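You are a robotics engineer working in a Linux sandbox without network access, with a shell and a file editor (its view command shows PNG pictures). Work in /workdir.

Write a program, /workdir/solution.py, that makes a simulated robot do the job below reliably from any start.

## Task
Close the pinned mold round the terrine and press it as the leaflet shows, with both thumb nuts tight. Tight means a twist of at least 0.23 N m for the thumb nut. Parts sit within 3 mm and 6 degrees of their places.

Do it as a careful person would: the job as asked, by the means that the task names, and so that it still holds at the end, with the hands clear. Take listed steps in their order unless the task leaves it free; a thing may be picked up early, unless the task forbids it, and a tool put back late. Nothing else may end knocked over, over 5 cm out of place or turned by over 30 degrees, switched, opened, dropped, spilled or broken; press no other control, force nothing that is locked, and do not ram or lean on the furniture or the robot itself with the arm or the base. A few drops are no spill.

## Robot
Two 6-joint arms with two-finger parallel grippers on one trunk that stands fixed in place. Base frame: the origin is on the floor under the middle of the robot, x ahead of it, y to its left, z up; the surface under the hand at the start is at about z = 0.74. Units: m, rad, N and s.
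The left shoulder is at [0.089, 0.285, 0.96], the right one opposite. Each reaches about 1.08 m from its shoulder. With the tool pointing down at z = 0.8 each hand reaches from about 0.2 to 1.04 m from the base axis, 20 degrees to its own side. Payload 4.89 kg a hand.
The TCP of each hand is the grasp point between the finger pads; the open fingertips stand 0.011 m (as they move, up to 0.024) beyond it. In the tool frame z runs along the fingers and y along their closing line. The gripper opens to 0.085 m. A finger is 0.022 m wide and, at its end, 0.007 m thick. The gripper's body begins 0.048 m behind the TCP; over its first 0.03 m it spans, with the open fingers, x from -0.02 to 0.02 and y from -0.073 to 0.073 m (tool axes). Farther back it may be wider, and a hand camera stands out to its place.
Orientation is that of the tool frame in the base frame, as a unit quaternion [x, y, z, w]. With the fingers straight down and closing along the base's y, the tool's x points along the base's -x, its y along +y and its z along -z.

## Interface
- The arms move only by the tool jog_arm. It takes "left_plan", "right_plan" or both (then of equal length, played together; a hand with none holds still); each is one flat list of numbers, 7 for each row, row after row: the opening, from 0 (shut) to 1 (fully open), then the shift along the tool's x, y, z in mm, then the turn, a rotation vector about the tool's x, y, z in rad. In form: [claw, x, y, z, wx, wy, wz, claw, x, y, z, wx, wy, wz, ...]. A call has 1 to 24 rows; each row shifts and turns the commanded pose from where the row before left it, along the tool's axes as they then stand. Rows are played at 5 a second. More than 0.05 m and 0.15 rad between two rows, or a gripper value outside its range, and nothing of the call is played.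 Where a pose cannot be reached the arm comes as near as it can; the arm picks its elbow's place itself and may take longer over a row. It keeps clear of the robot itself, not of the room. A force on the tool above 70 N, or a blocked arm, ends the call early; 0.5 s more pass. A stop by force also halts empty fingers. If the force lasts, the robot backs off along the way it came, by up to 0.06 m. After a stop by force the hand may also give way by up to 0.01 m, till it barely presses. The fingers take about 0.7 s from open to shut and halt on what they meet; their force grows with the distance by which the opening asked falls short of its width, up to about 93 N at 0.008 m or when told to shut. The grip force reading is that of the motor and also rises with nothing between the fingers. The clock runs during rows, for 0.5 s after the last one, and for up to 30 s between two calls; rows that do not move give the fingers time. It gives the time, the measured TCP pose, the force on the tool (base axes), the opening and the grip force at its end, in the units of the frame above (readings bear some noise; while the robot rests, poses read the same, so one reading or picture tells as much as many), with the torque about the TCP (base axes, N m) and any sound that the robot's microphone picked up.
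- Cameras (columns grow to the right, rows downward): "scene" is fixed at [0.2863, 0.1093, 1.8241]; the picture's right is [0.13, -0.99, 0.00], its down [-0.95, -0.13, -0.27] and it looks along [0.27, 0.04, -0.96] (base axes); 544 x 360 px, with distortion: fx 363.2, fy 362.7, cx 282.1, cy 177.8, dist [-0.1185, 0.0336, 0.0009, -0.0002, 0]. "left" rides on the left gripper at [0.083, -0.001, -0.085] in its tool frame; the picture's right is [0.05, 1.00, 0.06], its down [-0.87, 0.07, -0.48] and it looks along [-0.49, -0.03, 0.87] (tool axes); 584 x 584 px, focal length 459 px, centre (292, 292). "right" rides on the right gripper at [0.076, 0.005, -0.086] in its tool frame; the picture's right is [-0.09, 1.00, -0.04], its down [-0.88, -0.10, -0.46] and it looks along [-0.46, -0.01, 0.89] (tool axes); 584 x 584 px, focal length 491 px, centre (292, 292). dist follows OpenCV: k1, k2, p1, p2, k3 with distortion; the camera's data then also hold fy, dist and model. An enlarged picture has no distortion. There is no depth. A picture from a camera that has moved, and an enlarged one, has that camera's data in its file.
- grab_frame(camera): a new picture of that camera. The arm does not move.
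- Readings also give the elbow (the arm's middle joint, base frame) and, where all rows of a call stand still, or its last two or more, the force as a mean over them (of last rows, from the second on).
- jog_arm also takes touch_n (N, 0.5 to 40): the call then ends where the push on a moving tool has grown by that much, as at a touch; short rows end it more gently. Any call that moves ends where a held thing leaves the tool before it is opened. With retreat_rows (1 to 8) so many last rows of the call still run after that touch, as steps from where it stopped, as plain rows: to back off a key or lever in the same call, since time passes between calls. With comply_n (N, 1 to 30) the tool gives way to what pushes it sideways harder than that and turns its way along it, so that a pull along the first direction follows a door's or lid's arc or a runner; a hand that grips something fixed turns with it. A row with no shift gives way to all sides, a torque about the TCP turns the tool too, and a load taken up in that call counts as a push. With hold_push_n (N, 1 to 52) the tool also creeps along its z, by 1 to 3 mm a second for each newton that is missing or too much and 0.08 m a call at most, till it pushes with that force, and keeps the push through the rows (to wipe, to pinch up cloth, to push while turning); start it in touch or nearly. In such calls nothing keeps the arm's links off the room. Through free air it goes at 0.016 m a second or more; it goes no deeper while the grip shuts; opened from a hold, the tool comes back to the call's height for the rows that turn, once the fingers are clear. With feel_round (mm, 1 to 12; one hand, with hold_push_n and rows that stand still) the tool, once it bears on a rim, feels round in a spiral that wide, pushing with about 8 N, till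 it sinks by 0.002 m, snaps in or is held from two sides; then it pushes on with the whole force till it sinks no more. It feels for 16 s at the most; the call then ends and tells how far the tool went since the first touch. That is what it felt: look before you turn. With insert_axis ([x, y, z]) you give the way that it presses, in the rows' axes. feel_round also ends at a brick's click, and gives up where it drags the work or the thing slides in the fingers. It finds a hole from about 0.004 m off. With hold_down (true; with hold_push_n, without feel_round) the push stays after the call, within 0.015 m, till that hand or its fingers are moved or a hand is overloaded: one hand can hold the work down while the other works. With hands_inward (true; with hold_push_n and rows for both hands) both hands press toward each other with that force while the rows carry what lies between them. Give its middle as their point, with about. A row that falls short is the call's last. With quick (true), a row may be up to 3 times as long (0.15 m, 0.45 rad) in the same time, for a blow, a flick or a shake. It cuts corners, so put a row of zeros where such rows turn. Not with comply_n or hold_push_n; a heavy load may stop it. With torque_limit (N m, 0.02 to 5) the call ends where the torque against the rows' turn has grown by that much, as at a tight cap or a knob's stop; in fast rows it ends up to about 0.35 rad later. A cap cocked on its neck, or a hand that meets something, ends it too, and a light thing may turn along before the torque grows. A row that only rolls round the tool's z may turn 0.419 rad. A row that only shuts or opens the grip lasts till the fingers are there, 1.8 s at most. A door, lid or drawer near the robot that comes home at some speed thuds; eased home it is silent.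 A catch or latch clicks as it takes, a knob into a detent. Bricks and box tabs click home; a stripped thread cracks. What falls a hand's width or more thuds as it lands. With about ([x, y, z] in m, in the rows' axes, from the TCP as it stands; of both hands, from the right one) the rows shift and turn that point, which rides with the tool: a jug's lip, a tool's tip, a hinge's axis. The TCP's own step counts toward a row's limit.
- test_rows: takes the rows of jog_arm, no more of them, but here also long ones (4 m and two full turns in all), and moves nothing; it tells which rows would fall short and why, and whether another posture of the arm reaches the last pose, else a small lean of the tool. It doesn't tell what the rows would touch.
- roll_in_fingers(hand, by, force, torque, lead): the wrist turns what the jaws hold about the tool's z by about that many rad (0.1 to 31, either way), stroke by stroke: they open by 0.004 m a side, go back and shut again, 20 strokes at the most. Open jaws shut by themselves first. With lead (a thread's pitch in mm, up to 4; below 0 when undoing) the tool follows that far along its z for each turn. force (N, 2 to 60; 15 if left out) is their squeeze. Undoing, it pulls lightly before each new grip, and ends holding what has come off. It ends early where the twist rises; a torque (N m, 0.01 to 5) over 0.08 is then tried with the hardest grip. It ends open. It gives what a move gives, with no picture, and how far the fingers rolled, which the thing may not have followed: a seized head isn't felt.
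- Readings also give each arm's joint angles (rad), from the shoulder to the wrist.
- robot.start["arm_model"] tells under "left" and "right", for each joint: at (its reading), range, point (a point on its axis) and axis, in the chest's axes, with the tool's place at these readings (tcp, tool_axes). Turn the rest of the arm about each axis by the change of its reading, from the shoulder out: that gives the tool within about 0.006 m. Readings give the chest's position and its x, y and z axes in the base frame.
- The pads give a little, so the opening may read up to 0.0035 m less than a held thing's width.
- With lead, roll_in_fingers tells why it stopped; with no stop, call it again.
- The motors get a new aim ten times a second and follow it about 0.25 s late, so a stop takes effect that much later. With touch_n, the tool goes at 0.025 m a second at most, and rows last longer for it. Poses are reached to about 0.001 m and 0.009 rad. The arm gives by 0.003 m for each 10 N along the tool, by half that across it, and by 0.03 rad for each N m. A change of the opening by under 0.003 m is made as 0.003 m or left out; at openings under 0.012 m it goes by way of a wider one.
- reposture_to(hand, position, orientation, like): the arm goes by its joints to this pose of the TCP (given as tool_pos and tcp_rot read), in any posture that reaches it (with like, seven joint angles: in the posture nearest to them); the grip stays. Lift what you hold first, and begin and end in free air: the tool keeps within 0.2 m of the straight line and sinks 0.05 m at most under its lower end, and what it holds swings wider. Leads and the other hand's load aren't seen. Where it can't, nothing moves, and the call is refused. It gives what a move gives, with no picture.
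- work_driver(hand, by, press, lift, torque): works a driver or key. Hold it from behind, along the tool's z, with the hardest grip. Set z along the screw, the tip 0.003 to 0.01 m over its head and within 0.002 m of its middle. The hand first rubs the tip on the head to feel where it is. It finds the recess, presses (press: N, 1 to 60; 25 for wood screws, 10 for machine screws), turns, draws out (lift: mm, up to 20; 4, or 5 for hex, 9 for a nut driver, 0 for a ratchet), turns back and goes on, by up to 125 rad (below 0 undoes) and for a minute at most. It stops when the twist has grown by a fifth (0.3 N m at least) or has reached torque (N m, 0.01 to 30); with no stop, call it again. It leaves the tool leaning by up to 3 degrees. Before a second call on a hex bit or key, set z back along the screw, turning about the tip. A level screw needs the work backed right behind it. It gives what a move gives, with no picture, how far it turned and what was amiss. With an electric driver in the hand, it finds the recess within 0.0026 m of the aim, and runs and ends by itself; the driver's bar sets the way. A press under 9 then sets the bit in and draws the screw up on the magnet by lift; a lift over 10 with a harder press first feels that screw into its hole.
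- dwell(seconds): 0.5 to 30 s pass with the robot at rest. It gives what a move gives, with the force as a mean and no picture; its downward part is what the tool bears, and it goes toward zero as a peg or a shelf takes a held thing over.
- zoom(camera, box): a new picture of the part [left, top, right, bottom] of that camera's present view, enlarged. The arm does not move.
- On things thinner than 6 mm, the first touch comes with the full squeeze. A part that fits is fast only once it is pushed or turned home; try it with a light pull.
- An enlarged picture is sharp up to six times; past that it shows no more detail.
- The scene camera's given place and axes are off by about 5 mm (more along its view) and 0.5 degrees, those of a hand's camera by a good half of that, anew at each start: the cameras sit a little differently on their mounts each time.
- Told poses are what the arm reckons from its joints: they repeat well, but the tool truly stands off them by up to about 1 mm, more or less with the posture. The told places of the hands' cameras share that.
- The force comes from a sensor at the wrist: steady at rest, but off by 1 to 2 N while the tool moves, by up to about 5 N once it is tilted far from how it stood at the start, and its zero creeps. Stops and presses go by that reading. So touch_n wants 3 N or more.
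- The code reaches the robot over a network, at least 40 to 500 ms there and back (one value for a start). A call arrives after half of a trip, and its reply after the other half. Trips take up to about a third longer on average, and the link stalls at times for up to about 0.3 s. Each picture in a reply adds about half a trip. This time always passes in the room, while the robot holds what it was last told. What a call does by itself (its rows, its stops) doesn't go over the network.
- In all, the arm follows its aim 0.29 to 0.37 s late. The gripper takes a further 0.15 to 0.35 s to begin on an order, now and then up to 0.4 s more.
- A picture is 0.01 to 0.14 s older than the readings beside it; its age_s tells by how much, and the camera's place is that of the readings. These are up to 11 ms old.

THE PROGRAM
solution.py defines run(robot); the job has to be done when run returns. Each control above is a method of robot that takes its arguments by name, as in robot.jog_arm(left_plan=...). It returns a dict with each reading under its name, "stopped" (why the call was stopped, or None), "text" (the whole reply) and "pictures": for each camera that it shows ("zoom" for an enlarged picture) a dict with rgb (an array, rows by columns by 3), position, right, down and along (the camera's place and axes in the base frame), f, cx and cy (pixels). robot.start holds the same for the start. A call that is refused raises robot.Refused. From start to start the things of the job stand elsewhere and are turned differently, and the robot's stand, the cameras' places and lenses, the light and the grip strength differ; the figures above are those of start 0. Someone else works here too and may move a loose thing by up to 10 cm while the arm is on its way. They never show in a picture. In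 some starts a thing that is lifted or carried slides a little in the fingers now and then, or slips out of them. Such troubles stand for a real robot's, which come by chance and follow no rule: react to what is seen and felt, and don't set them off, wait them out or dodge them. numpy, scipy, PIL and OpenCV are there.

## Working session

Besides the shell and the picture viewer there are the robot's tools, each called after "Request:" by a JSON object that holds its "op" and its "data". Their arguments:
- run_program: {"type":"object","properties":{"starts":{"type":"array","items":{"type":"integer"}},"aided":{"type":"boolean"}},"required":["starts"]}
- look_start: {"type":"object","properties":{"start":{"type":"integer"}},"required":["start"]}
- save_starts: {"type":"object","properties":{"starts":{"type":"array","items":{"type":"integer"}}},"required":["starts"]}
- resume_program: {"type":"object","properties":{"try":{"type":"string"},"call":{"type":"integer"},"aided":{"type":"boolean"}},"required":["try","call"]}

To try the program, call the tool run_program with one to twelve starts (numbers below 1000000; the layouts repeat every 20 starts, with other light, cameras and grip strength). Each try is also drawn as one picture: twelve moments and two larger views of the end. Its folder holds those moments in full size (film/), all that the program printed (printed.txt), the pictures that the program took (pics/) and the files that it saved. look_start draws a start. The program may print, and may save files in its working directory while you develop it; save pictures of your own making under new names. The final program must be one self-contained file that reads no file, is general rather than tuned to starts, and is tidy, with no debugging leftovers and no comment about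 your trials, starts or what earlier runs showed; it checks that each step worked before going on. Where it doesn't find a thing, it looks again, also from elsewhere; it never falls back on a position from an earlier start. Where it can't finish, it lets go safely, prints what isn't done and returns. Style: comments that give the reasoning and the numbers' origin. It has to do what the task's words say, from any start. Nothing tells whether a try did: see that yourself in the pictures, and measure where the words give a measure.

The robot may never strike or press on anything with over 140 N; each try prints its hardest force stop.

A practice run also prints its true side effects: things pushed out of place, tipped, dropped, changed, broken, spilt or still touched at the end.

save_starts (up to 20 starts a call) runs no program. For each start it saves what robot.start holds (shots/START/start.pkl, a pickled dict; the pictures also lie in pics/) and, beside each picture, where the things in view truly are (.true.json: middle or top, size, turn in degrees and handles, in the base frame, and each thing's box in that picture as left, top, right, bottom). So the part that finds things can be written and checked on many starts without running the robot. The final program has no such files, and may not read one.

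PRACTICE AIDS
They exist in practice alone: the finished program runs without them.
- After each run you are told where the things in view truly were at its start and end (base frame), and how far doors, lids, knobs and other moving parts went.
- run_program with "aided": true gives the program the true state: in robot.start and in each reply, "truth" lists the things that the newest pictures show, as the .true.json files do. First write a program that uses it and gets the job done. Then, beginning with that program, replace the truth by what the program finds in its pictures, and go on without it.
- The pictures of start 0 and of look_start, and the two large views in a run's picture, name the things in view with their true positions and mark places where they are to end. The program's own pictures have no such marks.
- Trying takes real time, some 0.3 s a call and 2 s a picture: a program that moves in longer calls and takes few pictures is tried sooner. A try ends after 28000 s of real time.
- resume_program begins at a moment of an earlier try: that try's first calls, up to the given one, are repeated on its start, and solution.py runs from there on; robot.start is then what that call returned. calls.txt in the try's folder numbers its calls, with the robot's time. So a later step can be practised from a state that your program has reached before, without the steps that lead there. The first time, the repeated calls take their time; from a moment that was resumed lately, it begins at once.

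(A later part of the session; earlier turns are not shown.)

View /workdir/v/a.png

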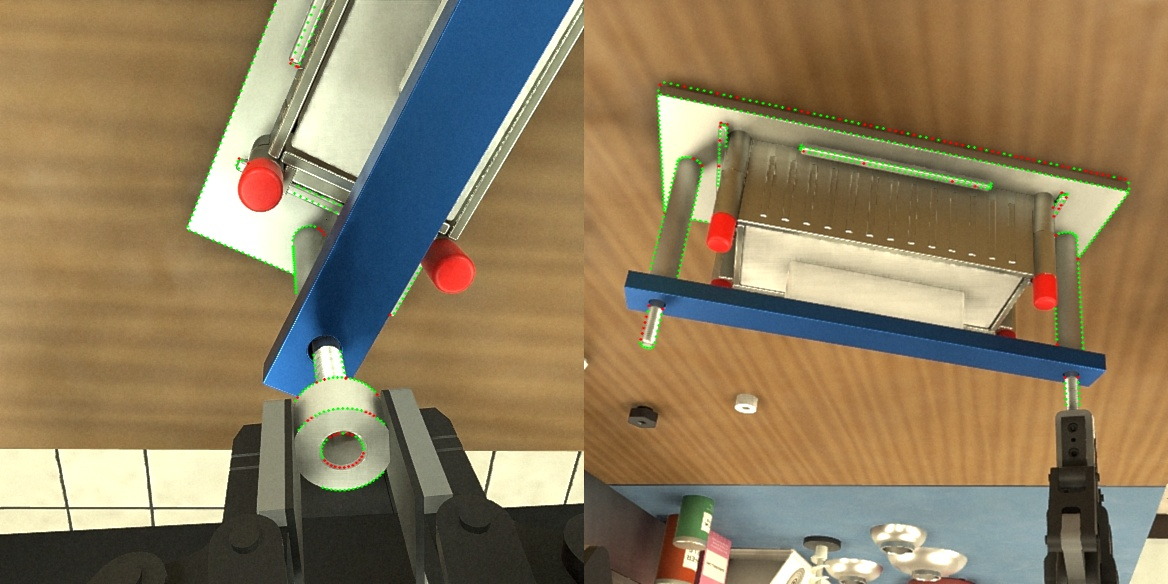

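```bash
cd /workdir && wc -l src/*.py exp/dev.py && cat src/h_job.py
```

```text
    9 src/a_head.py
  138 src/b_geom.py
  143 src/c_parts.py
  237 src/d_vision.py
   74 src/e_chart.py
  160 src/f_hand.py
  229 src/g_bench.py
  324 src/h_job.py
  115 exp/dev.py
 1429 total


# ---------------------------------------------------------------------------
# The job
# ---------------------------------------------------------------------------

ENDS = (np.eye(4), turn(z=np.pi))

# The leaflet's steps: each part with its seats in the base's frame.
STEPS = [
    ("terrine", [shift(z=PAD_TOP)]),
    ("long wall", [end @ shift(0, HOLE_Y, PLATE_TOP) for end in ENDS]),
    ("short wall", [end @ shift(HOLE_X, 0, PLATE_TOP) for end in ENDS]),
    ("pin", [end @ shift(HOLE_X, side * HOLE_Y, PLATE_TOP + WALL_HEIGHT - PIN_SHAFT) for side in SIDES for end in ENDS]),
    ("plate", [shift(z=PAD_TOP + TERRINE_HEIGHT)]),
    ("bar", [shift(z=SHOULDER)]),
    ("spacer", [end @ shift(POST_X, 0, SHOULDER + BAR_HEIGHT) for end in ENDS]),
    ("nut", [end @ shift(POST_X, 0, SHOULDER + BAR_HEIGHT + SPACER_HEIGHT) for end in ENDS]),
]

# How far above its seat a part first meets what guides it.
ENTRY = {"terrine": 0, "long wall": PAD_TOP - PLATE_TOP, "short wall": WALL_HEIGHT + 3, "pin": PIN_SHAFT,
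         "plate": PLATE_TOP + WALL_HEIGHT + PIN_HEAD - PAD_TOP - TERRINE_HEIGHT, "bar": STUD_TOP - SHOULDER,
         "spacer": STUD_TOP - SHOULDER - BAR_HEIGHT, "nut": STUD_TOP - SHOULDER - BAR_HEIGHT - SPACER_HEIGHT}

# A short wall has under 1 mm of play and no chamfer, so it goes in askew: rolled, one lower corner after the
# other passes between the long walls; pitched, its knuckles pass their ends. Rows: x, y, height, roll, pitch.
ASKEW = [(0, -1.5, 68, -0.08, 0), (0, -1.5, 62.5, -0.08, 0), (0, 1.3, 61.5, -0.08, 0), (0, 1.3, 57.5, -0.08, 0),
         (0, 0, 52, 0, 0), (-0.7, 0, 38, 0, 0.06), (-0.7, 0, 27, 0, 0.06), (0.3, 0, 18, 0, 0)]

# Where a part can be held: the point between the pads, how far the fingers may reach below it, the
# part's width there, the room that the open fingers leave, and the headings of the pads' faces.
ALONG, ACROSS, ANY_WAY = (0, np.pi), (-np.pi / 2, np.pi / 2), np.radians(np.arange(0, 360, 30))
HOLDS = {
    "terrine": [((0, 0, 31), 16, 58, 24, ALONG)],
    "long wall": [((x, 0, 58.5), 3.3, 3.6, 12, ALONG) for x in (0, -25, 25)],
    "short wall": [((6, 33 * side, 54), 8, 16, 10, ALONG) for side in SIDES]
    + [((-9.3, 11 * side, 58.5), 3.3, 3.6, 12, ACROSS) for side in SIDES],
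    "pin": [((0, 0, 78), 9, 13.8, 10, ANY_WAY)],
    "plate": [((0, 0, 28), 10, 16, 14, ALONG)],
    "bar": [((x, 0, 7), 5, 24, 14, ALONG) for x in (0, -25, 25, -50, 50)],
    "spacer": [((0, 0, 7), 5, 22, 12, ANY_WAY)],
    "nut": [((0, 0, 11.5), 6, 32, 12, ANY_WAY[::2])],
}
LEANS = np.radians([0, -10, 10, -20, 20, -32, 32])

# The studs' pitch, and how far a nut is turned on before the fingers first let go of it.
PITCH, FIRST_TURN = 2.0, 4.0
# Half as much again as the 0.23 N m that count as tight.
TORQUE = 0.35


class Grip:
    """One way to hold a part: the tool's pose in the part's frame, and the openings that go with it."""

    def __init__(self, size, hold, heading, lean):
        point, below, width, room, _ = hold
        self.width = size * width
        self.opening = min(self.width + room, FULL_OPENING)
        # A leaning finger, 22 mm wide, reaches deepest with a corner.
        beyond = (size * below - 11 * abs(np.sin(lean))) / np.cos(lean)
        self.pinch = shift(z=fingertip(self.width) - beyond)
        self.tool = shift(*size * np.array(point)) @ turn(z=heading) @ DOWN @ turn(y=lean) @ inverse(self.pinch)
        self.cost = 3 * abs(lean) + abs(point[0]) / 50

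    def squared(self, held):
        """The nearest pose in the hand that flat pads allow: the part can only slide two ways and swivel."""
        off = inverse(self.pinch) @ held @ self.tool @ self.pinch
        return self.pinch @ shift(off[0, 3], 0, off[2, 3]) @ turn(y=rotvec(off)[1]) @ inverse(self.tool @ self.pinch)


class Transfer:
    """One part's way, in one hand and one grip, to its goal in the base's frame."""

    def __init__(self, bench, hand, part, grip, goal):
        self.bench, self.hand, self.part, self.grip, self.goal = bench, hand, part, grip, goal

    def confirm(self, views, play):
        """Looks at the part once more, since someone may have moved it."""
        views.append(self.hand.look())
        lines = self.bench.refine(self.part, views, play)
        if match([line for line in lines if line.view is views[-1]]) < FOUND:
            raise Setback(f"the {self.part.kind} is not where it was")

    def take(self):
        bench, hand, part, grip = self.bench, self.hand, self.part, self.grip
        bench.watch(bench.other(hand))
        hand.asked, views = FULL_OPENING, []
        bench.travel(hand, part.pose @ grip.tool)
        self.confirm(views, 8)
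        # The second look is from where the fingertips are 15 mm over the part.
        height = apply(part.pose, part.corners())[:, 2].max() + 15 + fingertip(0) - (part.pose @ grip.tool)[2, 3]
        hand.asked = grip.opening
        hand.approach(shift(z=height) @ part.pose @ grip.tool)
        self.confirm(views, 2)
        hand.approach(shift(z=height - 10) @ part.pose @ grip.tool, part.pose @ grip.tool)
        # The terrine is squeezed just enough to carry it; all else is rigid and gets the full grip.
        hand.open_to(grip.width - 3.5 if part.kind == "terrine" else 0)
        if abs(hand.opening - grip.width) > min(4.5, grip.width / 2):
            raise Setback(f"the fingers did not close on the {part.kind}")
        hand.load = part.at(grip.squared(inverse(hand.pose) @ part.pose))
        # Slowly and straight at first, which draws a pin out of its rack.
        hand.go(shift(z=60) @ hand.pose, step=12)
        if part.kind == "terrine":
            loaf, squeeze = part.shapes[0], [1, hand.opening / grip.width, 1]
            hand.load.shapes = [Box(loaf.low * squeeze, loaf.high * squeeze, loaf.radius, False)]

    def over_goal(self, x=0, y=0, height=0, roll=0, pitch=0):
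        return self.bench.base.pose @ self.goal @ shift(x, y, height) @ turn(roll, pitch) @ inverse(self.hand.load.pose)

    def held_off(self):
        return offset_from(self.goal, self.part, inverse(self.bench.base.pose) @ self.hand.pose @ self.hand.load.pose)

    def measure(self):
        """Finds how the part sits in the fingers."""
        load, held = self.hand.load, self.grip.squared(self.hand.load.pose)
        # The taller a part is, the nearer its rim it is held, and the more it can sway between the pads.
        sway, spin = load.corners()[:, 2].max() / 6000, 0.1 if load.kind == "nut" else 0.01
        pose = Unknown(held, [3, 0.4, 3, sway, 0.08, spin], inverse(held) @ self.grip.pinch)
        load.pose = self.bench.examine(self.hand, load, pose, [{0: play, 2: play, 4: play / 50} for play in (0.5, 2.5, 8)])

    def line_up(self, height):
        """Brings the part to a height over its goal, until a look finds that it has not slid on the way."""
        for _ in range(4):
            self.hand.approach(self.over_goal(height=height + 6), self.over_goal(height=height))
            self.measure()
            if self.held_off()[0] < 1.5:
                break

    def lower(self, x, y):
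        """Lowers the part, a little aside of the measured line, until it rests on something."""
        hand, kind, size = self.hand, self.part.kind, self.bench.size
        entry = size * ENTRY[kind]
        if kind == "terrine":
            # Half the 7 N that would dent it.
            return hand.feel(self.over_goal(height=-3), step=1, force=3.5)
        way = [self.over_goal(x, y, entry - 4)]
        if kind == "short wall":
            way = [self.over_goal(x + row[0], y + row[1], size * row[2], *row[3:]) for row in ASKEW]
        if not hand.feel(*way, step=1.5, force=5) and kind != "nut":
            hand.feel(self.over_goal(x, y, -5), step=3, force=6 if kind == "plate" else 10)

    def start_thread(self):
        """Turns the nut on under a light push, and tells by a pull whether the thread has taken it."""
        hand, stud = self.hand, self.bench.base.pose @ self.goal
        poses = [stud @ turn(z=-angle) @ inverse(stud) @ hand.pose for angle in np.arange(0.14, FIRST_TURN, 0.14)]
        hand.play(hand.rows(poses, 48, 0.148), hold_push_n=5, insert_axis=[float(way) for way in -hand.pose[2, :3]])
        pressed = hand.pose
        # The arm gives 0.3 mm a newton: 1.5 mm take the push off, and as much again makes a pull of 5 N.
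        hand.go(shift(z=1.5) @ pressed)
        taken = hand.feel(shift(z=8) @ pressed, step=0.5, force=4)
        if taken:
            hand.go(shift(z=1.5) @ pressed)
        return taken

    def put_in(self):
        hand, kind = self.hand, self.part.kind
        self.bench.travel(hand, self.over_goal())
        self.measure()
        # Close over its hole, the hole's rim would pass for a pin's tip.
        height = self.bench.size * ENTRY[kind] + (22 if kind == "pin" else 5)
        for x, y in ((0, 0), (0, 0), (0, 0.8), (0, -0.8), (0.8, 0), (-0.8, 0), (0, 1.5), (0, -1.5), (1.5, 0), (-1.5, 0)):
            self.line_up(height)
            self.lower(x, y)
            # The lowest ledge that a part can catch on is 3.5 mm over its seat; for a pin it is 6 mm.
            if self.start_thread() if kind == "nut" else self.held_off()[1] < (3.5 if kind == "pin" else 2):
                return
            hand.go(shift(z=height - self.held_off()[1]) @ hand.pose, step=8)
        raise Setback(f"the {kind} does not go in")

    def let_go(self):
        self.hand.load = None
        self.hand.open_to(max(self.grip.width, self.hand.opening) + 7)
        self.hand.go(self.bench.aloft(self.hand, shift(z=25) @ self.hand.pose), step=20)

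    def put_back(self):
        """Leaves the hand empty and clear, with the part in its place on the table if the fingers still have it."""
        try:
            if self.hand.load:
                pose = self.part.pose @ inverse(self.hand.load.pose)
                self.bench.travel(self.hand, pose)
                if not self.hand.feel(shift(z=60) @ pose, shift(z=12) @ pose, step=4, force=5):
                    self.hand.feel(shift(z=-12) @ pose, step=1, force=3.5)
        finally:
            self.let_go()

    def set_aside(self):
        try:
            self.take()
            self.part.pose = self.bench.base.pose @ self.goal
        finally:
            self.put_back()

    def inspect(self, seat):
        """Where the part stays once it is let go. The terrine lies flat, and has to leave room for the walls, 3 mm away."""
        flat = self.part.kind == "terrine"
        guess = Unknown(self.goal, [3, 3, 0.3, 0, 0, 0.05]) if flat else Unknown(seat, [1.5, 1.5, 1, 0.02, 0.02, 0.02])
        seat = self.bench.examine(self.hand, self.part, guess, [{0: play, 1: play, 5: play / 150} for play in (2, 6)])
        if offset_from(self.goal, self.part, seat)[0] > (2.2 if flat else 3):
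            raise Setback(f"the {self.part.kind} did not stay in its place")
        return seat

    def carry_out(self):
        bench, part = self.bench, self.part
        try:
            self.take()
            self.put_in()
        except Setback:
            self.put_back()
            raise
        part.pose = self.hand.pose @ self.hand.load.pose
        self.let_go()
        seat = self.inspect(inverse(bench.base.pose) @ part.pose)
        bench.loose.remove(part)
        bench.placed.append(part.at(lambda: bench.base.pose @ seat))


def offset_from(goal, part, pose):
    """How far a part's corners lie beside their places in the goal, and how high over it its foot is."""
    off, corners = inverse(goal) @ pose, part.corners()
    if SYMMETRY[part.kind] not in (1, 2):
        off = off @ turn(z=-yaw_of(off))
    return norm((apply(off, corners) - corners)[:, :2]).max(), off[2, 3]


def choose(bench, kind, seats):
    """The cheapest part, hand, grip and turn of a seat: upright, on the hand's own side and clear of all else."""
    turns, options = SYMMETRY[kind] or 12, []
    goals = [seat @ turn(z=2 * np.pi * index / turns) for seat in seats for index in range(turns)]
    points = {part: bench.obstacles(part) for part in bench.loose if part.kind == kind}
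    for part, hand, hold, lean in itertools.product(points, bench.hands, HOLDS[kind], LEANS):
        for grip in (Grip(bench.size, hold, heading, lean) for heading in hold[-1]):
            options.append((grip.cost + max(-hand.side * part.pose[1, 3], 0) / 60, part, hand, grip))
    watchers = {hand: unit(bench.lookout(bench.other(hand))[:2, 3] - bench.base.pose[:2, 3]) for hand in bench.hands}
    lowest, best = BLOCKED, None
    for cost, part, hand, grip in sorted(options, key=lambda option: option[0]):
        take = part.pose @ grip.tool
        if cost > lowest or not (hand.reaches(take) and hand.reaches(shift(z=60) @ take)):
            continue
        cost += hand.crowding(take, grip.opening, points[part])
        for goal in goals:
            put = bench.base.pose @ goal @ grip.tool
            # The two cameras tell most, and the fingers hide least, with some 120 degrees between their views.
            total = cost + 0.5 * abs(put[:2, 0] @ watchers[hand] + 0.45) + 0.05 * abs(hand.winding(put) - hand.winding(take))
            total += max(-hand.side * put[1, 3], 0) / 200
            room_to_turn = kind != "nut" or hand.winding(put) > FIRST_TURN - 2.7
            if total < lowest and room_to_turn and hand.reaches(put) and hand.reaches(shift(z=150) @ put):
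                total += hand.crowding(put, grip.width + 7, points[part])
                if total < lowest:
                    lowest, best = total, Transfer(bench, hand, part, grip, goal)
    return best


def fit_part(bench, kind, seat):
    transfer = choose(bench, kind, [seat])
    if transfer is None:
        # No grip suits both the part's place and its seat, so it is first set down where it can be taken better.
        bench.survey()
        places = bench.bare_places(Body(kind, bench.shapes[kind], None))
        detour = choose(bench, kind, [inverse(bench.base.pose) @ place @ turn(z=yaw) for place in places for yaw in ANY_WAY[::3]])
        if detour:
            detour.set_aside()
            transfer = choose(bench, kind, [seat])
    if transfer is None:
        raise Setback(f"no {kind} was found that a hand can get at")
    transfer.carry_out()


def tighten(bench, kind, seat):
    """Runs a started nut down its stud, centring the hand anew between calls, since the base may creep."""
    nut = min((body for body in bench.placed if body.kind == kind),
              key=lambda body: norm((body.now() - bench.base.pose @ seat)[:2, 3]))
    hand, grip = bench.hands[int(nut.now()[1, 3] < 0)], Grip(bench.size, HOLDS[kind][0], 0, 0)
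    height = (inverse(bench.base.pose @ seat) @ nut.now())[2, 3]

    def around():
        return shift(*apply(bench.base.pose @ seat, [0, 0, height])) @ grip.tool

    def measured():
        pose = Unknown(seat @ shift(z=height), [0.5, 0.5, 3, 0, 0, 1])
        return bench.examine(hand, nut, pose, [{2: 2}, {2: 16}], np.radians(range(-30, 30, 10)))[2, 3] - seat[2, 3]

    bench.watch(bench.other(hand))
    hand.asked = grip.opening
    bench.travel(hand, shift(z=50) @ around())
    height = measured()
    try:
        # The stud has about 50 rad of thread, and a call rolls about 16.
        for _ in range(7):
            hand.approach(around())
            before = hand.pose[2, 3]
            hand.read(hand.robot.roll_in_fingers(hand=hand.name, by=31, force=20, torque=TORQUE, lead=PITCH))
            tight = "rose to the torque" in hand.stopped
            height -= before - hand.pose[2, 3]
            hand.open_to(grip.opening)
            height = measured()
            if tight and height < 2.5:
                return
        raise Setback("a thumb nut does not come tight")
    finally:
        hand.go(shift(z=60) @ hand.pose, step=20)


def run(robot):
    bench = Bench(robot)
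    jobs = [(fit_part, kind, seat) for kind, seats in STEPS for seat in seats]
    jobs += [(tighten, kind, seat) for _, kind, seat in jobs if kind == "nut"]
    setbacks, unsure = 0, True
    while jobs and setbacks < 5:
        work, kind, seat = jobs[0]
        try:
            if unsure:
                bench.survey()
            work(bench, kind, shift(*(bench.size - 1) * seat[:3, 3]) @ seat)
        except (Setback, robot.Refused) as trouble:
            print(f"Setback: {trouble}")
            setbacks, unsure = setbacks + 1, True
        else:
            setbacks, unsure = 0, False
            del jobs[0]
    if jobs:
        print("Not done:", ", ".join(f"{'tighten' if work is tighten else 'fit'} {kind}" for work, kind, _ in jobs))
    else:
        print("The mold is closed and pressed, and both thumb nuts are tight.")
```

```bash
cd /workdir && cat src/a_head.py src/b_geom.py src/c_parts.py src/d_vision.py
```

```text
"""Closes the pinned mold round the terrine and presses it, in the leaflet's order."""

import itertools

import cv2
import numpy as np
from scipy.spatial import KDTree
from scipy.spatial.transform import Rotation


# ---------------------------------------------------------------------------
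# Poses: 4 x 4 matrices, with all lengths in millimetres
# ---------------------------------------------------------------------------

def shift(x=0.0, y=0.0, z=0.0):
    pose = np.eye(4)
    pose[:3, 3] = x, y, z
    return pose


def turn(x=0.0, y=0.0, z=0.0):
    """The turn by a rotation vector."""
    pose = np.eye(4)
    pose[:3, :3] = cv2.Rodrigues(np.array([x, y, z], float))[0]
    return pose


def inverse(pose):
    return np.linalg.inv(pose)


def apply(pose, points):
    return np.asarray(points, float) @ pose[:3, :3].T + pose[:3, 3]


def rotvec(pose):
    return Rotation.from_matrix(pose[:3, :3]).as_rotvec()


def yaw_of(pose):
    return np.arctan2(pose[1, 0], pose[0, 0])


def tilt_of(pose):
    return np.arccos(np.clip(pose[2, 2], -1, 1))


def wrap(angle, period=2 * np.pi):
    return (angle + period / 2) % period - period / 2


def norm(vectors):
    return np.linalg.norm(vectors, axis=-1)


def unit(vectors):
    return vectors / np.maximum(norm(vectors), 1e-9)[..., None]


def stroke(start, end, step):
    """Evenly spread points of a straight edge, each with the edge's direction."""
    count = max(2, int(norm(end - start) / step + 0.37))
    points = start + np.outer((np.arange(count) + 0.5) / count, end - start)
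    return points, np.tile(unit(end - start), (count, 1))


class Box:
    """A box between two corners, its edges rounded by a radius."""

    def __init__(self, low, high, radius=0.0, creases=True):
        self.low, self.high = np.minimum(low, high).astype(float), np.maximum(low, high).astype(float)
        self.radius, self.creases = radius, creases
        self.slack = 0.15 + 0.35 * radius

    def edges(self, eye, step):
        """The edges that face an eye. A rounded edge shows where the line of sight grazes it."""
        inner = np.array([self.low + self.radius, self.high - self.radius])
        for axis, side_a, side_b in itertools.product(range(3), (0, 1), (0, 1)):
            a, b = (axis + 1) % 3, (axis + 2) % 3
            ends, outward = inner.copy(), np.zeros(3)
            ends[:, a], ends[:, b] = inner[side_a, a], inner[side_b, b]
            outward[[a, b]] = 2 * side_a - 1, 2 * side_b - 1
            faces_seen = int(np.sum(((eye - ends[0]) * outward)[[a, b]] > self.radius))
            if faces_seen == 1:
                graze = unit(np.cross(eye - ends[0], ends[1] - ends[0]))
                yield stroke(*(ends + self.radius * graze * np.sign(graze @ outward)), step)
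            elif faces_seen == 2 and self.creases:
                yield stroke(*(ends + self.radius * unit(outward)), step)

    def hides(self, points, rays, grow):
        """Which rays, each from its point to the eye, pass through the solid."""
        rays = np.where(np.abs(rays) < 1e-9, 1e-9, rays)
        first, second = (self.low - grow - points) / rays, (self.high + grow - points) / rays
        return np.maximum(np.minimum(first, second).max(1), 0) < np.maximum(first, second).min(1)

    def corners(self):
        return np.array(list(itertools.product(*zip(self.low, self.high))))


class Tube:
    """An upright cylinder, with the radii of the bores that show on its ends."""

    def __init__(self, x, y, girth, bottom, top, bores=(), radius=0.0, lobes=0.0):
        self.middle, self.girth, self.bottom, self.top = np.array([x, y], float), girth, bottom, top
        self.bores, self.radius, self.lobes = bores, radius, lobes
        self.slack = 0.15 + 0.35 * radius + lobes * girth
        self.low, self.high = np.append(self.middle - girth, bottom), np.append(self.middle + girth, top)

    def ring(self, girth, z, step):
        count = max(12, int(2 * np.pi * girth / step * 1.5 + 0.37))
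        angle = np.arange(count) * 2 * np.pi / count
        outward = np.stack([np.cos(angle), np.sin(angle), 0 * angle], 1)
        points = np.append(self.middle, z) + outward * (girth * (1 + self.lobes * np.cos(6 * angle)))[:, None]
        return points, unit(np.roll(points, -1, 0) - np.roll(points, 1, 0)), outward

    def edges(self, eye, step):
        for z, up in ((self.top, 1), (self.bottom, -1)):
            end_seen = (eye[2] - z) * up > 0
            points, along, outward = self.ring(self.girth - self.radius, z - up * self.radius, step)
            side_seen = np.sum((eye - points) * outward, 1) > 0
            keep = side_seen != end_seen if self.radius else side_seen | end_seen
            graze = unit(np.cross(eye - points, along))
            graze *= np.sign(np.sum(graze * (outward + [0, 0, up]), 1))[:, None]
            if end_seen or self.top > self.bottom:
                yield (points + self.radius * graze)[keep], along[keep]
            for bore in self.bores if end_seen else ():
                yield self.ring(bore, z, step)[:2]
        if self.top > self.bottom:
            across = unit(np.cross(eye - np.append(self.middle, 0), [0, 0, 1]))
            rim = self.ring(self.girth, 0, 1.0)[0]
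            for foot in rim[[np.argmin(rim @ across), np.argmax(rim @ across)]]:
                yield stroke(foot + [0, 0, self.bottom + self.radius], foot + [0, 0, self.top - self.radius], step)

    def hides(self, points, rays, grow):
        rays = np.where(np.abs(rays) < 1e-9, 1e-9, rays)
        off, flat = points[:, :2] - self.middle, rays[:, :2]
        square = np.sum(flat * flat, 1)
        nearest = -np.sum(off * flat, 1) / square
        chord = nearest ** 2 - (np.sum(off * off, 1) - (self.girth + grow) ** 2) / square
        half = np.sqrt(np.maximum(chord, 0))
        ends = (np.array([[self.bottom - grow], [self.top + grow]]) - points[:, 2]) / rays[:, 2]
        enter = np.maximum(np.maximum(nearest - half, ends.min(0)), 0)
        return (enter < np.minimum(nearest + half, ends.max(0))) & (self.top > self.bottom)

    def corners(self):
        return np.vstack([self.ring(self.girth, z, 8.0)[0] for z in (self.bottom, self.top)])


# ---------------------------------------------------------------------------
# The parts of the press and the gripper, as boxes and cylinders
# ---------------------------------------------------------------------------

SIDES = (1, -1)
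DOWN = turn(y=np.pi)

# The proportions were measured in close-ups, on a base 290 mm long. All parts grow
# and shrink with the base, so its measured length gives every other size.
PLATE_TOP, PAD_TOP, WALL_HEIGHT, TERRINE_HEIGHT = 10.0, 16.0, 62.0, 48.0
HOLE_X, HOLE_Y, POST_X, SHOULDER, STUD_TOP = 96.5, 34.0, 127.0, 102.0, 142.0
PIN_SHAFT, PIN_HEAD, BAR_HEIGHT, SPACER_HEIGHT, NUT_HEIGHT = 68.0, 18.0, 12.0, 12.0, 17.0
RACK_TOP, RACK_FLOOR, RACK_HOLES = 35.0, 6.0, (-60.0, -20.0, 20.0, 60.0)

# How often a part looks the same in one full turn (0: it is round).
SYMMETRY = {"base": 2, "terrine": 2, "long wall": 2, "short wall": 1, "pin": 0, "plate": 2, "bar": 2,
            "spacer": 0, "nut": 6, "rack": 2}


def make_shapes(size):
    """Each part stands on z = 0, its length along x. A short wall has its knuckles on the y axis."""

    def box(x0, x1, y0, y1, z0, z1, radius=0.3, creases=True):
        return Box(size * np.array([x0, y0, z0]), size * np.array([x1, y1, z1]), size * radius, creases)

    def tube(x, y, girth, z0, z1, bores=(), radius=0.0, lobes=0.0):
        return Tube(*size * np.array([x, y, girth, z0, z1]), size * np.array(bores), size * radius, lobes)

    base = [box(-145, 145, -55, 55, 0, 9.6, 0), box(-84.5, 84.5, -31.5, 31.5, 8, PAD_TOP, 0.6)]
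    long_wall = [box(-88.9, 88.9, -1.8, 1.8, 0, WALL_HEIGHT, 0)]
    short_wall = [box(-11.1, -7.5, -31.3, 31.3, 0, WALL_HEIGHT), box(-8.5, 6.3, -20, 20, 0, 3)]
    bar = [box(-145, 145, -12, 12, 0, BAR_HEIGHT, 1.2)]
    for side in SIDES:
        base += [box(-60, 60, 37 * side, 40.4 * side, 8, 13.5, 0),
                 box(104.5 * side, 108.3 * side, -45, 45, 8, 13.5, 0),
                 tube(POST_X * side, 0, 7.9, PLATE_TOP, SHOULDER),
                 tube(POST_X * side, 0, 3.9, SHOULDER - 3, STUD_TOP, radius=1.2)]
        base += [tube(HOLE_X * side, HOLE_Y * other, 3.2, PLATE_TOP, PLATE_TOP) for other in SIDES]
        long_wall += [tube(HOLE_X * side, 0, 7, 0, 30.5, [4.2])]
        short_wall += [tube(0, HOLE_Y * side, 7, 31, WALL_HEIGHT, [4.2]),
                       box(-8.5, 1.7, 25 * side, 28.5 * side, 31, WALL_HEIGHT)]
        bar += [tube(POST_X * side, 0, 4.4, BAR_HEIGHT, BAR_HEIGHT)]
    return {
        "base": base, "long wall": long_wall, "short wall": short_wall, "bar": bar,
        "terrine": [box(-82.5, 82.5, -29, 29, 0, TERRINE_HEIGHT, 6, False)],
        "plate": [box(-84, 84, -31, 31, 0, 8, 0.8), box(-55, 55, -8, 8, 6, 38, 1.5)],
        "pin": [tube(0, 0, 2.5, 0, PIN_SHAFT + 2, radius=0.8),
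                tube(0, 0, 6.9, PIN_SHAFT - 0.5, PIN_SHAFT + PIN_HEAD, radius=1.6)],
        "spacer": [tube(0, 0, 11, 0, SPACER_HEIGHT, [4.6])],
        "nut": [tube(0, 0, 16, 6, NUT_HEIGHT, [4.5], lobes=0.055), tube(0, 0, 8.5, 0, 8)],
        "rack": [box(-80, 80, -22, 22, 0, RACK_TOP)],
    }


def fingertip(opening):
    """How far the fingertips stand beyond the TCP: they swing on 57.5 mm links, from 11 to 24 mm."""
    return np.sqrt(57.5 ** 2 - (opening / 2 - 5.7) ** 2) - 33.1


class Pad(Box):
    """A finger's pad, 22 x 37.5 mm with 5 mm corners at its tip: 1.5 mm of dark rubber on 5.1 mm of grey metal."""

    def __init__(self, opening, side):
        self.tip = fingertip(opening)
        self.layers = side * (opening / 2 + np.array([0, 1.5, 6.6]))
        super().__init__((-11, self.layers[0], self.tip - 37.5), (11, side * (opening / 2 + 7), self.tip))
        self.slack = 3.0

    def edges(self, eye, step):
        """The edges that the hand's own camera sees."""
        (face, seam, back), tip = self.layers, self.tip
        graze = np.array([6, 0, tip - 5]) + 5 * unit(np.array([tip - 5 - eye[2], 0, eye[0] - 6]))
        for ends in ([(-11, face, tip - 37.4), (-11, face, tip - 5)], [(-6, face, tip), (6, face, tip)],
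                     [(11, seam, tip - 37.4), (11, seam, tip - 5)], [(11, back, tip - 37.4), (11, back, tip - 5)],
                     [(11, seam, tip - 37.4), (11, back, tip - 37.4)], [graze + (0, face, 0), graze + (0, back, 0)]):
            yield stroke(*np.array(ends), step)


def hand_shapes(opening, camera):
    """The gripper in its tool frame, from the pads up to the wrist, as its side views show it."""
    tip, half = fingertip(opening), opening / 2
    shapes = [Pad(opening, side) for side in SIDES]
    for side in SIDES:
        shapes += [Box((-8, side * (half + 2), tip - 45), (8, side * (half + 14), tip - 6)),
                   Box((-19.5, side * min(half + 1, max(half - 12, 7)), -70), (19.5, side * (half + 14), tip - 38))]
        for share in np.linspace(0, 1, 5):
            out = (1 - share) * (half + 33) + share * (63 + opening / 8.5)
            low = (1 - share) * (tip - 42) - share * 60
            shapes.append(Box((-13.5, side * half, -100), (13.5, side * out, low)))
    return shapes + [Box((-20, -43, -105), (20, 43, -48)), Box((-56, -18, -122), (-30, 18, -79)),
                     Tube(0, 0, 40, -200, -100), Tube(0, 0, 60, -300, -190),
                     Box(camera + [-18, -16, -32], camera + [24, 16, 5])]


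class Body:
    """A thing in the room. Its pose may be a function, to follow what a fit is still working out."""

    def __init__(self, kind, shapes, pose):
        self.kind, self.shapes, self.pose = kind, shapes, pose

    def now(self):
        return self.pose() if callable(self.pose) else self.pose

    def at(self, pose):
        return Body(self.kind, self.shapes, pose)

    def corners(self):
        return np.vstack([shape.corners() for shape in self.shapes])

    def edges(self, eye, step):
        """The edge points in sight from an eye, in the body's frame, and the edges' directions there."""
        eye = apply(inverse(self.now()), eye)
        pieces = [piece for shape in self.shapes for piece in shape.edges(eye, step)]
        points, along = (np.vstack(column) for column in zip(*pieces))
        hidden = np.zeros(len(points), bool)
        for shape in self.shapes:
            hidden |= shape.hides(points, eye - points, -shape.slack)
        return points[~hidden], along[~hidden]

    def rims(self, step):
        """The edges of the body's upper faces, which show from anywhere above."""
        upright, eye = self.at(np.eye(4)), np.array([0, 0, 1e5])
        points, along = upright.edges(eye, step)
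        keep = ~upright.hides(points + [0, 0, 7.5], eye, 0.3) & (np.abs(along[:, 2]) < 0.5)
        points, along = points[keep], along[keep]
        if self.kind == "terrine":
            # Its rounded rims are faint, but the streaks of the rashers across its top are not.
            streaks = np.vstack([points * [0.95, share, 1] for share in (0.3, 0.8)])
            points, along = np.vstack([points, streaks]), np.vstack([along, 0 * streaks + [0, 1, 0]])
        return points, along

    def hides(self, points, eye, grow):
        back = inverse(self.now())
        points, eye = apply(back, points), apply(back, eye)
        hidden = np.zeros(len(points), bool)
        for shape in self.shapes:
            hidden |= shape.hides(points, eye - points, grow)
        return hidden

    def lands_on(self, points, gap):
        """Which points the body passes within a gap of, if it comes straight down to its pose."""
        return self.hides(points - [0, 0, 0.9 * gap], points - [0, 0, 1000], gap)

# ---------------------------------------------------------------------------
# Seeing: the parts' edges are laid over the pictures and moved until they match
# ---------------------------------------------------------------------------

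# A change of log colour per pixel that counts as half an edge; wood grain stays well below it.
EDGE = 0.045
MEAT = np.array([[1.2, -0.6, -0.6]])


def camera_pose(picture):
    pose = shift(*1000 * np.asarray(picture["position"]))
    axes = np.array([picture["right"], picture["down"], picture["along"]]).T
    pose[:3, :3] = Rotation.from_matrix(axes).as_matrix()
    return pose


def pick_pixels(image, pixels, way=cv2.INTER_LINEAR):
    return cv2.remap(image, pixels.astype(np.float32), None, way)


def slopes_of(tone):
    return [cv2.Sobel(tone, -1, *order, scale=1 / 8) for order in ((1, 0), (0, 1))]


def edges_of(slopes):
    """Edges in two channels: their strength (0 to 1) times the cosine and the sine of twice their normal's angle."""
    sideways, downward = slopes
    cosine, sine = (cv2.transform(part, np.ones((1, 3))) for part in (sideways ** 2 - downward ** 2, 2 * sideways * downward))
    return cv2.merge([cosine, sine]) / (cv2.magnitude(cosine, sine) + EDGE ** 2)[..., None]


class View:
    """A hand camera's picture, with the pose and the opening that the hand had."""

    def __init__(self, picture, hand):
        self.hand, self.opening = hand, hand.opening
        self.tool = camera_pose(picture) @ inverse(hand.told_mount)
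        rgb = np.ascontiguousarray(picture["rgb"], np.float32)
        self.size = np.array(rgb.shape[1::-1])
        # The told centre counts from the picture's corner, OpenCV from the first pixel's middle.
        self.focal, self.centre = picture["f"], np.array([picture["cx"], picture["cy"]]) - 0.5
        # The logarithm makes edges independent of the exposure; the offset tames the grain in the dark.
        self.tone = cv2.GaussianBlur(np.log(rgb + np.float32(0.2 * np.median(rgb) + 8)), (0, 0), 0.8)
        self.slopes = slopes_of(self.tone)
        self.error = Unknown(np.eye(4), 0)

    def now(self):
        return self.tool @ self.hand.mount() @ self.error()

    def project(self, points):
        seen = apply(inverse(self.now()), points)
        return seen[..., :2] / np.maximum(seen[..., 2:], 1) * self.focal + self.centre

    def inside(self, pixels, border=3):
        return np.all((pixels > border) & (pixels < self.size - 1 - border), -1)

    def fingers(self):
        """What of its own hand can get in the camera's way."""
        return Body("hand", hand_shapes(self.opening, np.zeros(3))[:-3], self.tool)

    def pads(self):
        """Known things close to the lens, which fix the camera's place on the hand."""
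        return Body("pads", [Pad(self.opening, side) for side in SIDES], lambda: self.now() @ inverse(self.hand.mount()))

    def meat_slopes(self, middle):
        """Slopes that show only where the colour of meat ends, going outward from a point. Streaks of fat are closed over."""
        streak = int(5 * self.focal / norm(middle - self.now()[:3, 3])) | 1
        redness = cv2.GaussianBlur(cv2.transform(self.tone, MEAT), (0, 0), 1)
        redness = cv2.morphologyEx(redness, cv2.MORPH_CLOSE, cv2.getStructuringElement(cv2.MORPH_ELLIPSE, (streak, streak)))
        sideways, downward = slopes_of(redness)
        column, row = self.project(middle)
        fades = sideways * (np.arange(self.size[0]) - column) + downward * (np.arange(self.size[1]) - row)[:, None] < 0
        return [cv2.merge([slope * fades] * 3) for slope in (sideways, downward)]

    def flattened(self, plane, cell, size):
        """The picture laid onto a plane's grid, and a mask of the cells that it truly shows."""
        corners = np.float32([[0, 0], [1, 0], [1, 1], [0, 1]]) * self.size
        eye = inverse(plane) @ self.now()
        rays = np.column_stack([(corners - self.centre) / self.focal, np.ones(4)]) @ eye[:3, :3].T
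        cells = (eye[:2, 3] - rays[:, :2] / rays[:, 2:] * eye[2, 3]) / cell
        warp = cv2.getPerspectiveTransform(np.float32(corners), np.float32(cells))
        clear = np.ones(self.size[::-1], np.uint8)
        for shape in self.fingers().shapes:
            points = apply(self.tool, shape.corners())
            cv2.fillConvexPoly(clear, cv2.convexHull(np.int32(self.project(points))), 0)
        clear = cv2.erode(clear, np.ones((13, 13)), borderValue=0)
        tone = cv2.GaussianBlur(self.tone, (0, 0), 0.4 * cell * self.focal / abs(eye[2, 3]))
        return (cv2.warpPerspective(tone, warp, size, borderMode=cv2.BORDER_REPLICATE),
                cv2.warpPerspective(clear, warp, size, flags=cv2.INTER_NEAREST))


class Unknown:
    """A pose known to within a spread: three shifts, three turns and a growth, about a pivot frame."""

    def __init__(self, pose, spread, pivot=None):
        pivot = np.eye(4) if pivot is None else pivot
        self.before, self.after = pose @ pivot, inverse(pivot)
        self.spread, self.offset = np.zeros(7), np.zeros(7)
        self.spread[:np.size(spread)] = spread

    def __call__(self):
        change = shift(*self.offset[:3]) @ turn(*self.offset[3:6])
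        change[:3, :3] *= 1 + self.offset[6]
        return self.before @ change @ self.after


class Outline:
    """The edge points of one body that one view should show."""

    def __init__(self, view, body, others):
        self.view, self.body = view, body
        eye, pose = view.now()[:3, 3], body.now()
        # A point about every sixth pixel: closer ones would share their noise.
        points, along = body.edges(eye, np.clip(6 * norm(eye - pose[:3, 3]) / view.focal, 1.5, 4))
        world = apply(pose, points)
        keep = view.inside(view.project(world))
        others = [other for other in others if other is not body and other.pose is not view.tool]
        for other in others + ([] if body.kind == "pads" else [view.fingers()]):
            if keep.any():
                keep[keep] = ~other.hides(world[keep], eye, 1.5 if other.kind == "hand" else -0.2)
        self.points, self.along = points[keep], along[keep]
        self.slopes = view.slopes
        if body.kind == "terrine" and keep.any():
            self.slopes = view.meat_slopes(apply(pose, body.corners().mean(0)))

    def pixels(self):
        return self.view.project(apply(self.body.now(), self.points))

    def normals(self):
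        along = unit(self.view.project(apply(self.body.now(), self.points + 0.1 * self.along)) - self.pixels())
        return along[:, ::-1] * [-1, 1]

    def motion(self, unknown, index):
        """How the points move in the picture with one of an unknown's seven numbers."""
        before = self.pixels()
        unknown.offset[index] += 1e-5
        after = self.pixels()
        unknown.offset[index] -= 1e-5
        return (after - before) / 1e-5

    def nearest_edges(self, reach):
        """For each point, the way along its normal to the likeliest edge, and that edge's strength."""
        normals = self.normals()
        ways = np.linspace(-1, 1, 41) * (2 * reach + 1)
        line = self.pixels()[:, None] + normals[:, None] * ways[:, None]
        sideways, downward = (pick_pixels(slope, line, cv2.INTER_CUBIC) for slope in self.slopes)
        across = norm(sideways * normals[:, None, :1] + downward * normals[:, None, 1:]) ** 2
        along = norm(sideways * normals[:, None, 1:] - downward * normals[:, None, :1]) ** 2
        strength = np.zeros_like(across)
        peaks = (across[:, 1:-1] >= across[:, 2:]) & (across[:, 1:-1] > across[:, :-2])
        strength[:, 1:-1] = peaks * (across / (across + 2 * along + EDGE ** 2))[:, 1:-1]
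        best = np.argmax(strength * np.exp(-0.5 * (ways / reach) ** 2), 1)
        return ways[best], strength[np.arange(len(best)), best]

    def support(self):
        ways, strength = self.nearest_edges(1.0)
        return strength * np.exp(-0.5 * (ways / 1.2) ** 2)


def outlines(views, bodies, others=()):
    found = [Outline(view, body, [*bodies, *others]) for view in views for body in bodies]
    return [line for line in found if len(line.points) >= 8]


def match(lines):
    """The share of the outlines that lies on edges of the pictures.

    A long part that is off along its length still lies on its long edges, so the others count as much as they do.
    """
    if not lines:
        return 0.0
    support = np.concatenate([line.support() for line in lines])
    lengthwise = np.concatenate([np.abs(line.along[:, 0]) > 0.999 for line in lines])
    shares = [(support[group].sum() + 5 * support.mean()) / (group.sum() + 5) for group in (lengthwise, ~lengthwise)]
    return float(np.sqrt(np.prod(shares)))


def scan(lines, unknown, ranges):
    """Tries a grid of offsets and keeps the best, so that a fit does not settle on a neighbouring edge."""
    motions = [np.stack([line.motion(unknown, index) for index in ranges], -1) for line in lines]
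    moved = [(line, motion) for line, motion in zip(lines, motions) if np.abs(motion).max() > 1e-3]
    if not moved:
        return
    speed = np.percentile(np.vstack([np.linalg.norm(motion, axis=1) for _, motion in moved]), 80, axis=0)
    most = {1: 60, 2: 40, 3: 11}[len(ranges)]
    axes = [np.linspace(-far, far, 2 * int(np.clip(far * fast / 1.5, 1, most)) + 1)
            for far, fast in zip(ranges.values(), speed)]
    grid = np.stack(np.meshgrid(*axes), -1).reshape(-1, len(ranges)).astype(np.float32)
    total = np.zeros(len(grid))
    thin = max(1, sum(len(line.points) for line, _ in moved) // 300)
    for line, motion in moved:
        pixels = line.pixels()[::thin].astype(np.float32) + np.tensordot(grid, motion[::thin].astype(np.float32), (1, 2))
        edges = pick_pixels(edges_of(line.slopes), pixels)
        wanted = (line.normals()[::thin] @ [1, 1j]) ** 2
        total += np.maximum(edges[..., 0] * wanted.real + edges[..., 1] * wanted.imag, 0).sum(1)
    # Of two equally good offsets the smaller one wins.
    total *= 1 - 0.03 * np.mean((grid / list(ranges.values())) ** 2, 1)
    unknown.offset[list(ranges)] += grid[np.argmax(total)]


def fit(lines, unknowns, reaches=(3, 2, 1.5, 1, 1, 0.8)):
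    """Robust least squares on the edges' distances, each unknown held to its spread."""
    free = [(unknown, index) for unknown in unknowns for index in np.flatnonzero(unknown.spread)]
    stiffness = np.array([unknown.spread[index] ** -2.0 for unknown, index in free])
    moves = [np.stack([np.sum(line.motion(*number) * line.normals(), 1) for number in free], 1) for line in lines]
    for reach in reaches:
        system = np.diag(stiffness)
        pull = -stiffness * [unknown.offset[index] for unknown, index in free]
        for line, move in zip(lines, moves):
            ways, strength = line.nearest_edges(reach)
            # Points of one edge share their errors, hence less than a full weight each.
            weights = 0.5 * strength / (1 + (ways / reach) ** 2) ** 2
            system += move.T @ (move * weights[:, None])
            pull += move.T @ (weights * ways)
        for (unknown, index), change in zip(free, np.linalg.solve(system, pull)):
            unknown.offset[index] += change



def search(views, bodies, others, unknowns, scans, spins=(0,)):
    """Fits the first body and its unknown after each of ever wider scans, keeps the best fit and gives its match."""
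    starts, results = [unknown.offset for unknown in unknowns], []
    for (rank, ranges), spin in itertools.product(enumerate(scans), spins):
        for unknown, start in zip(unknowns, starts):
            unknown.offset = start.copy()
        unknowns[0].offset[5] += spin
        scan(outlines(views, bodies[:1], bodies[1:] + others), unknowns[0], ranges)
        lines = outlines(views, bodies, others)
        fit(lines, unknowns)
        # A wider scan has more chance edges to pick from, so it has to do clearly better.
        score = match([line for line in lines if line.body is bodies[0]]) - 0.025 * rank
        results.append((score, [unknown.offset for unknown in unknowns]))
    score, offsets = max(results, key=lambda result: result[0])
    for unknown, offset in zip(unknowns, offsets):
        unknown.offset = offset
    return score
```

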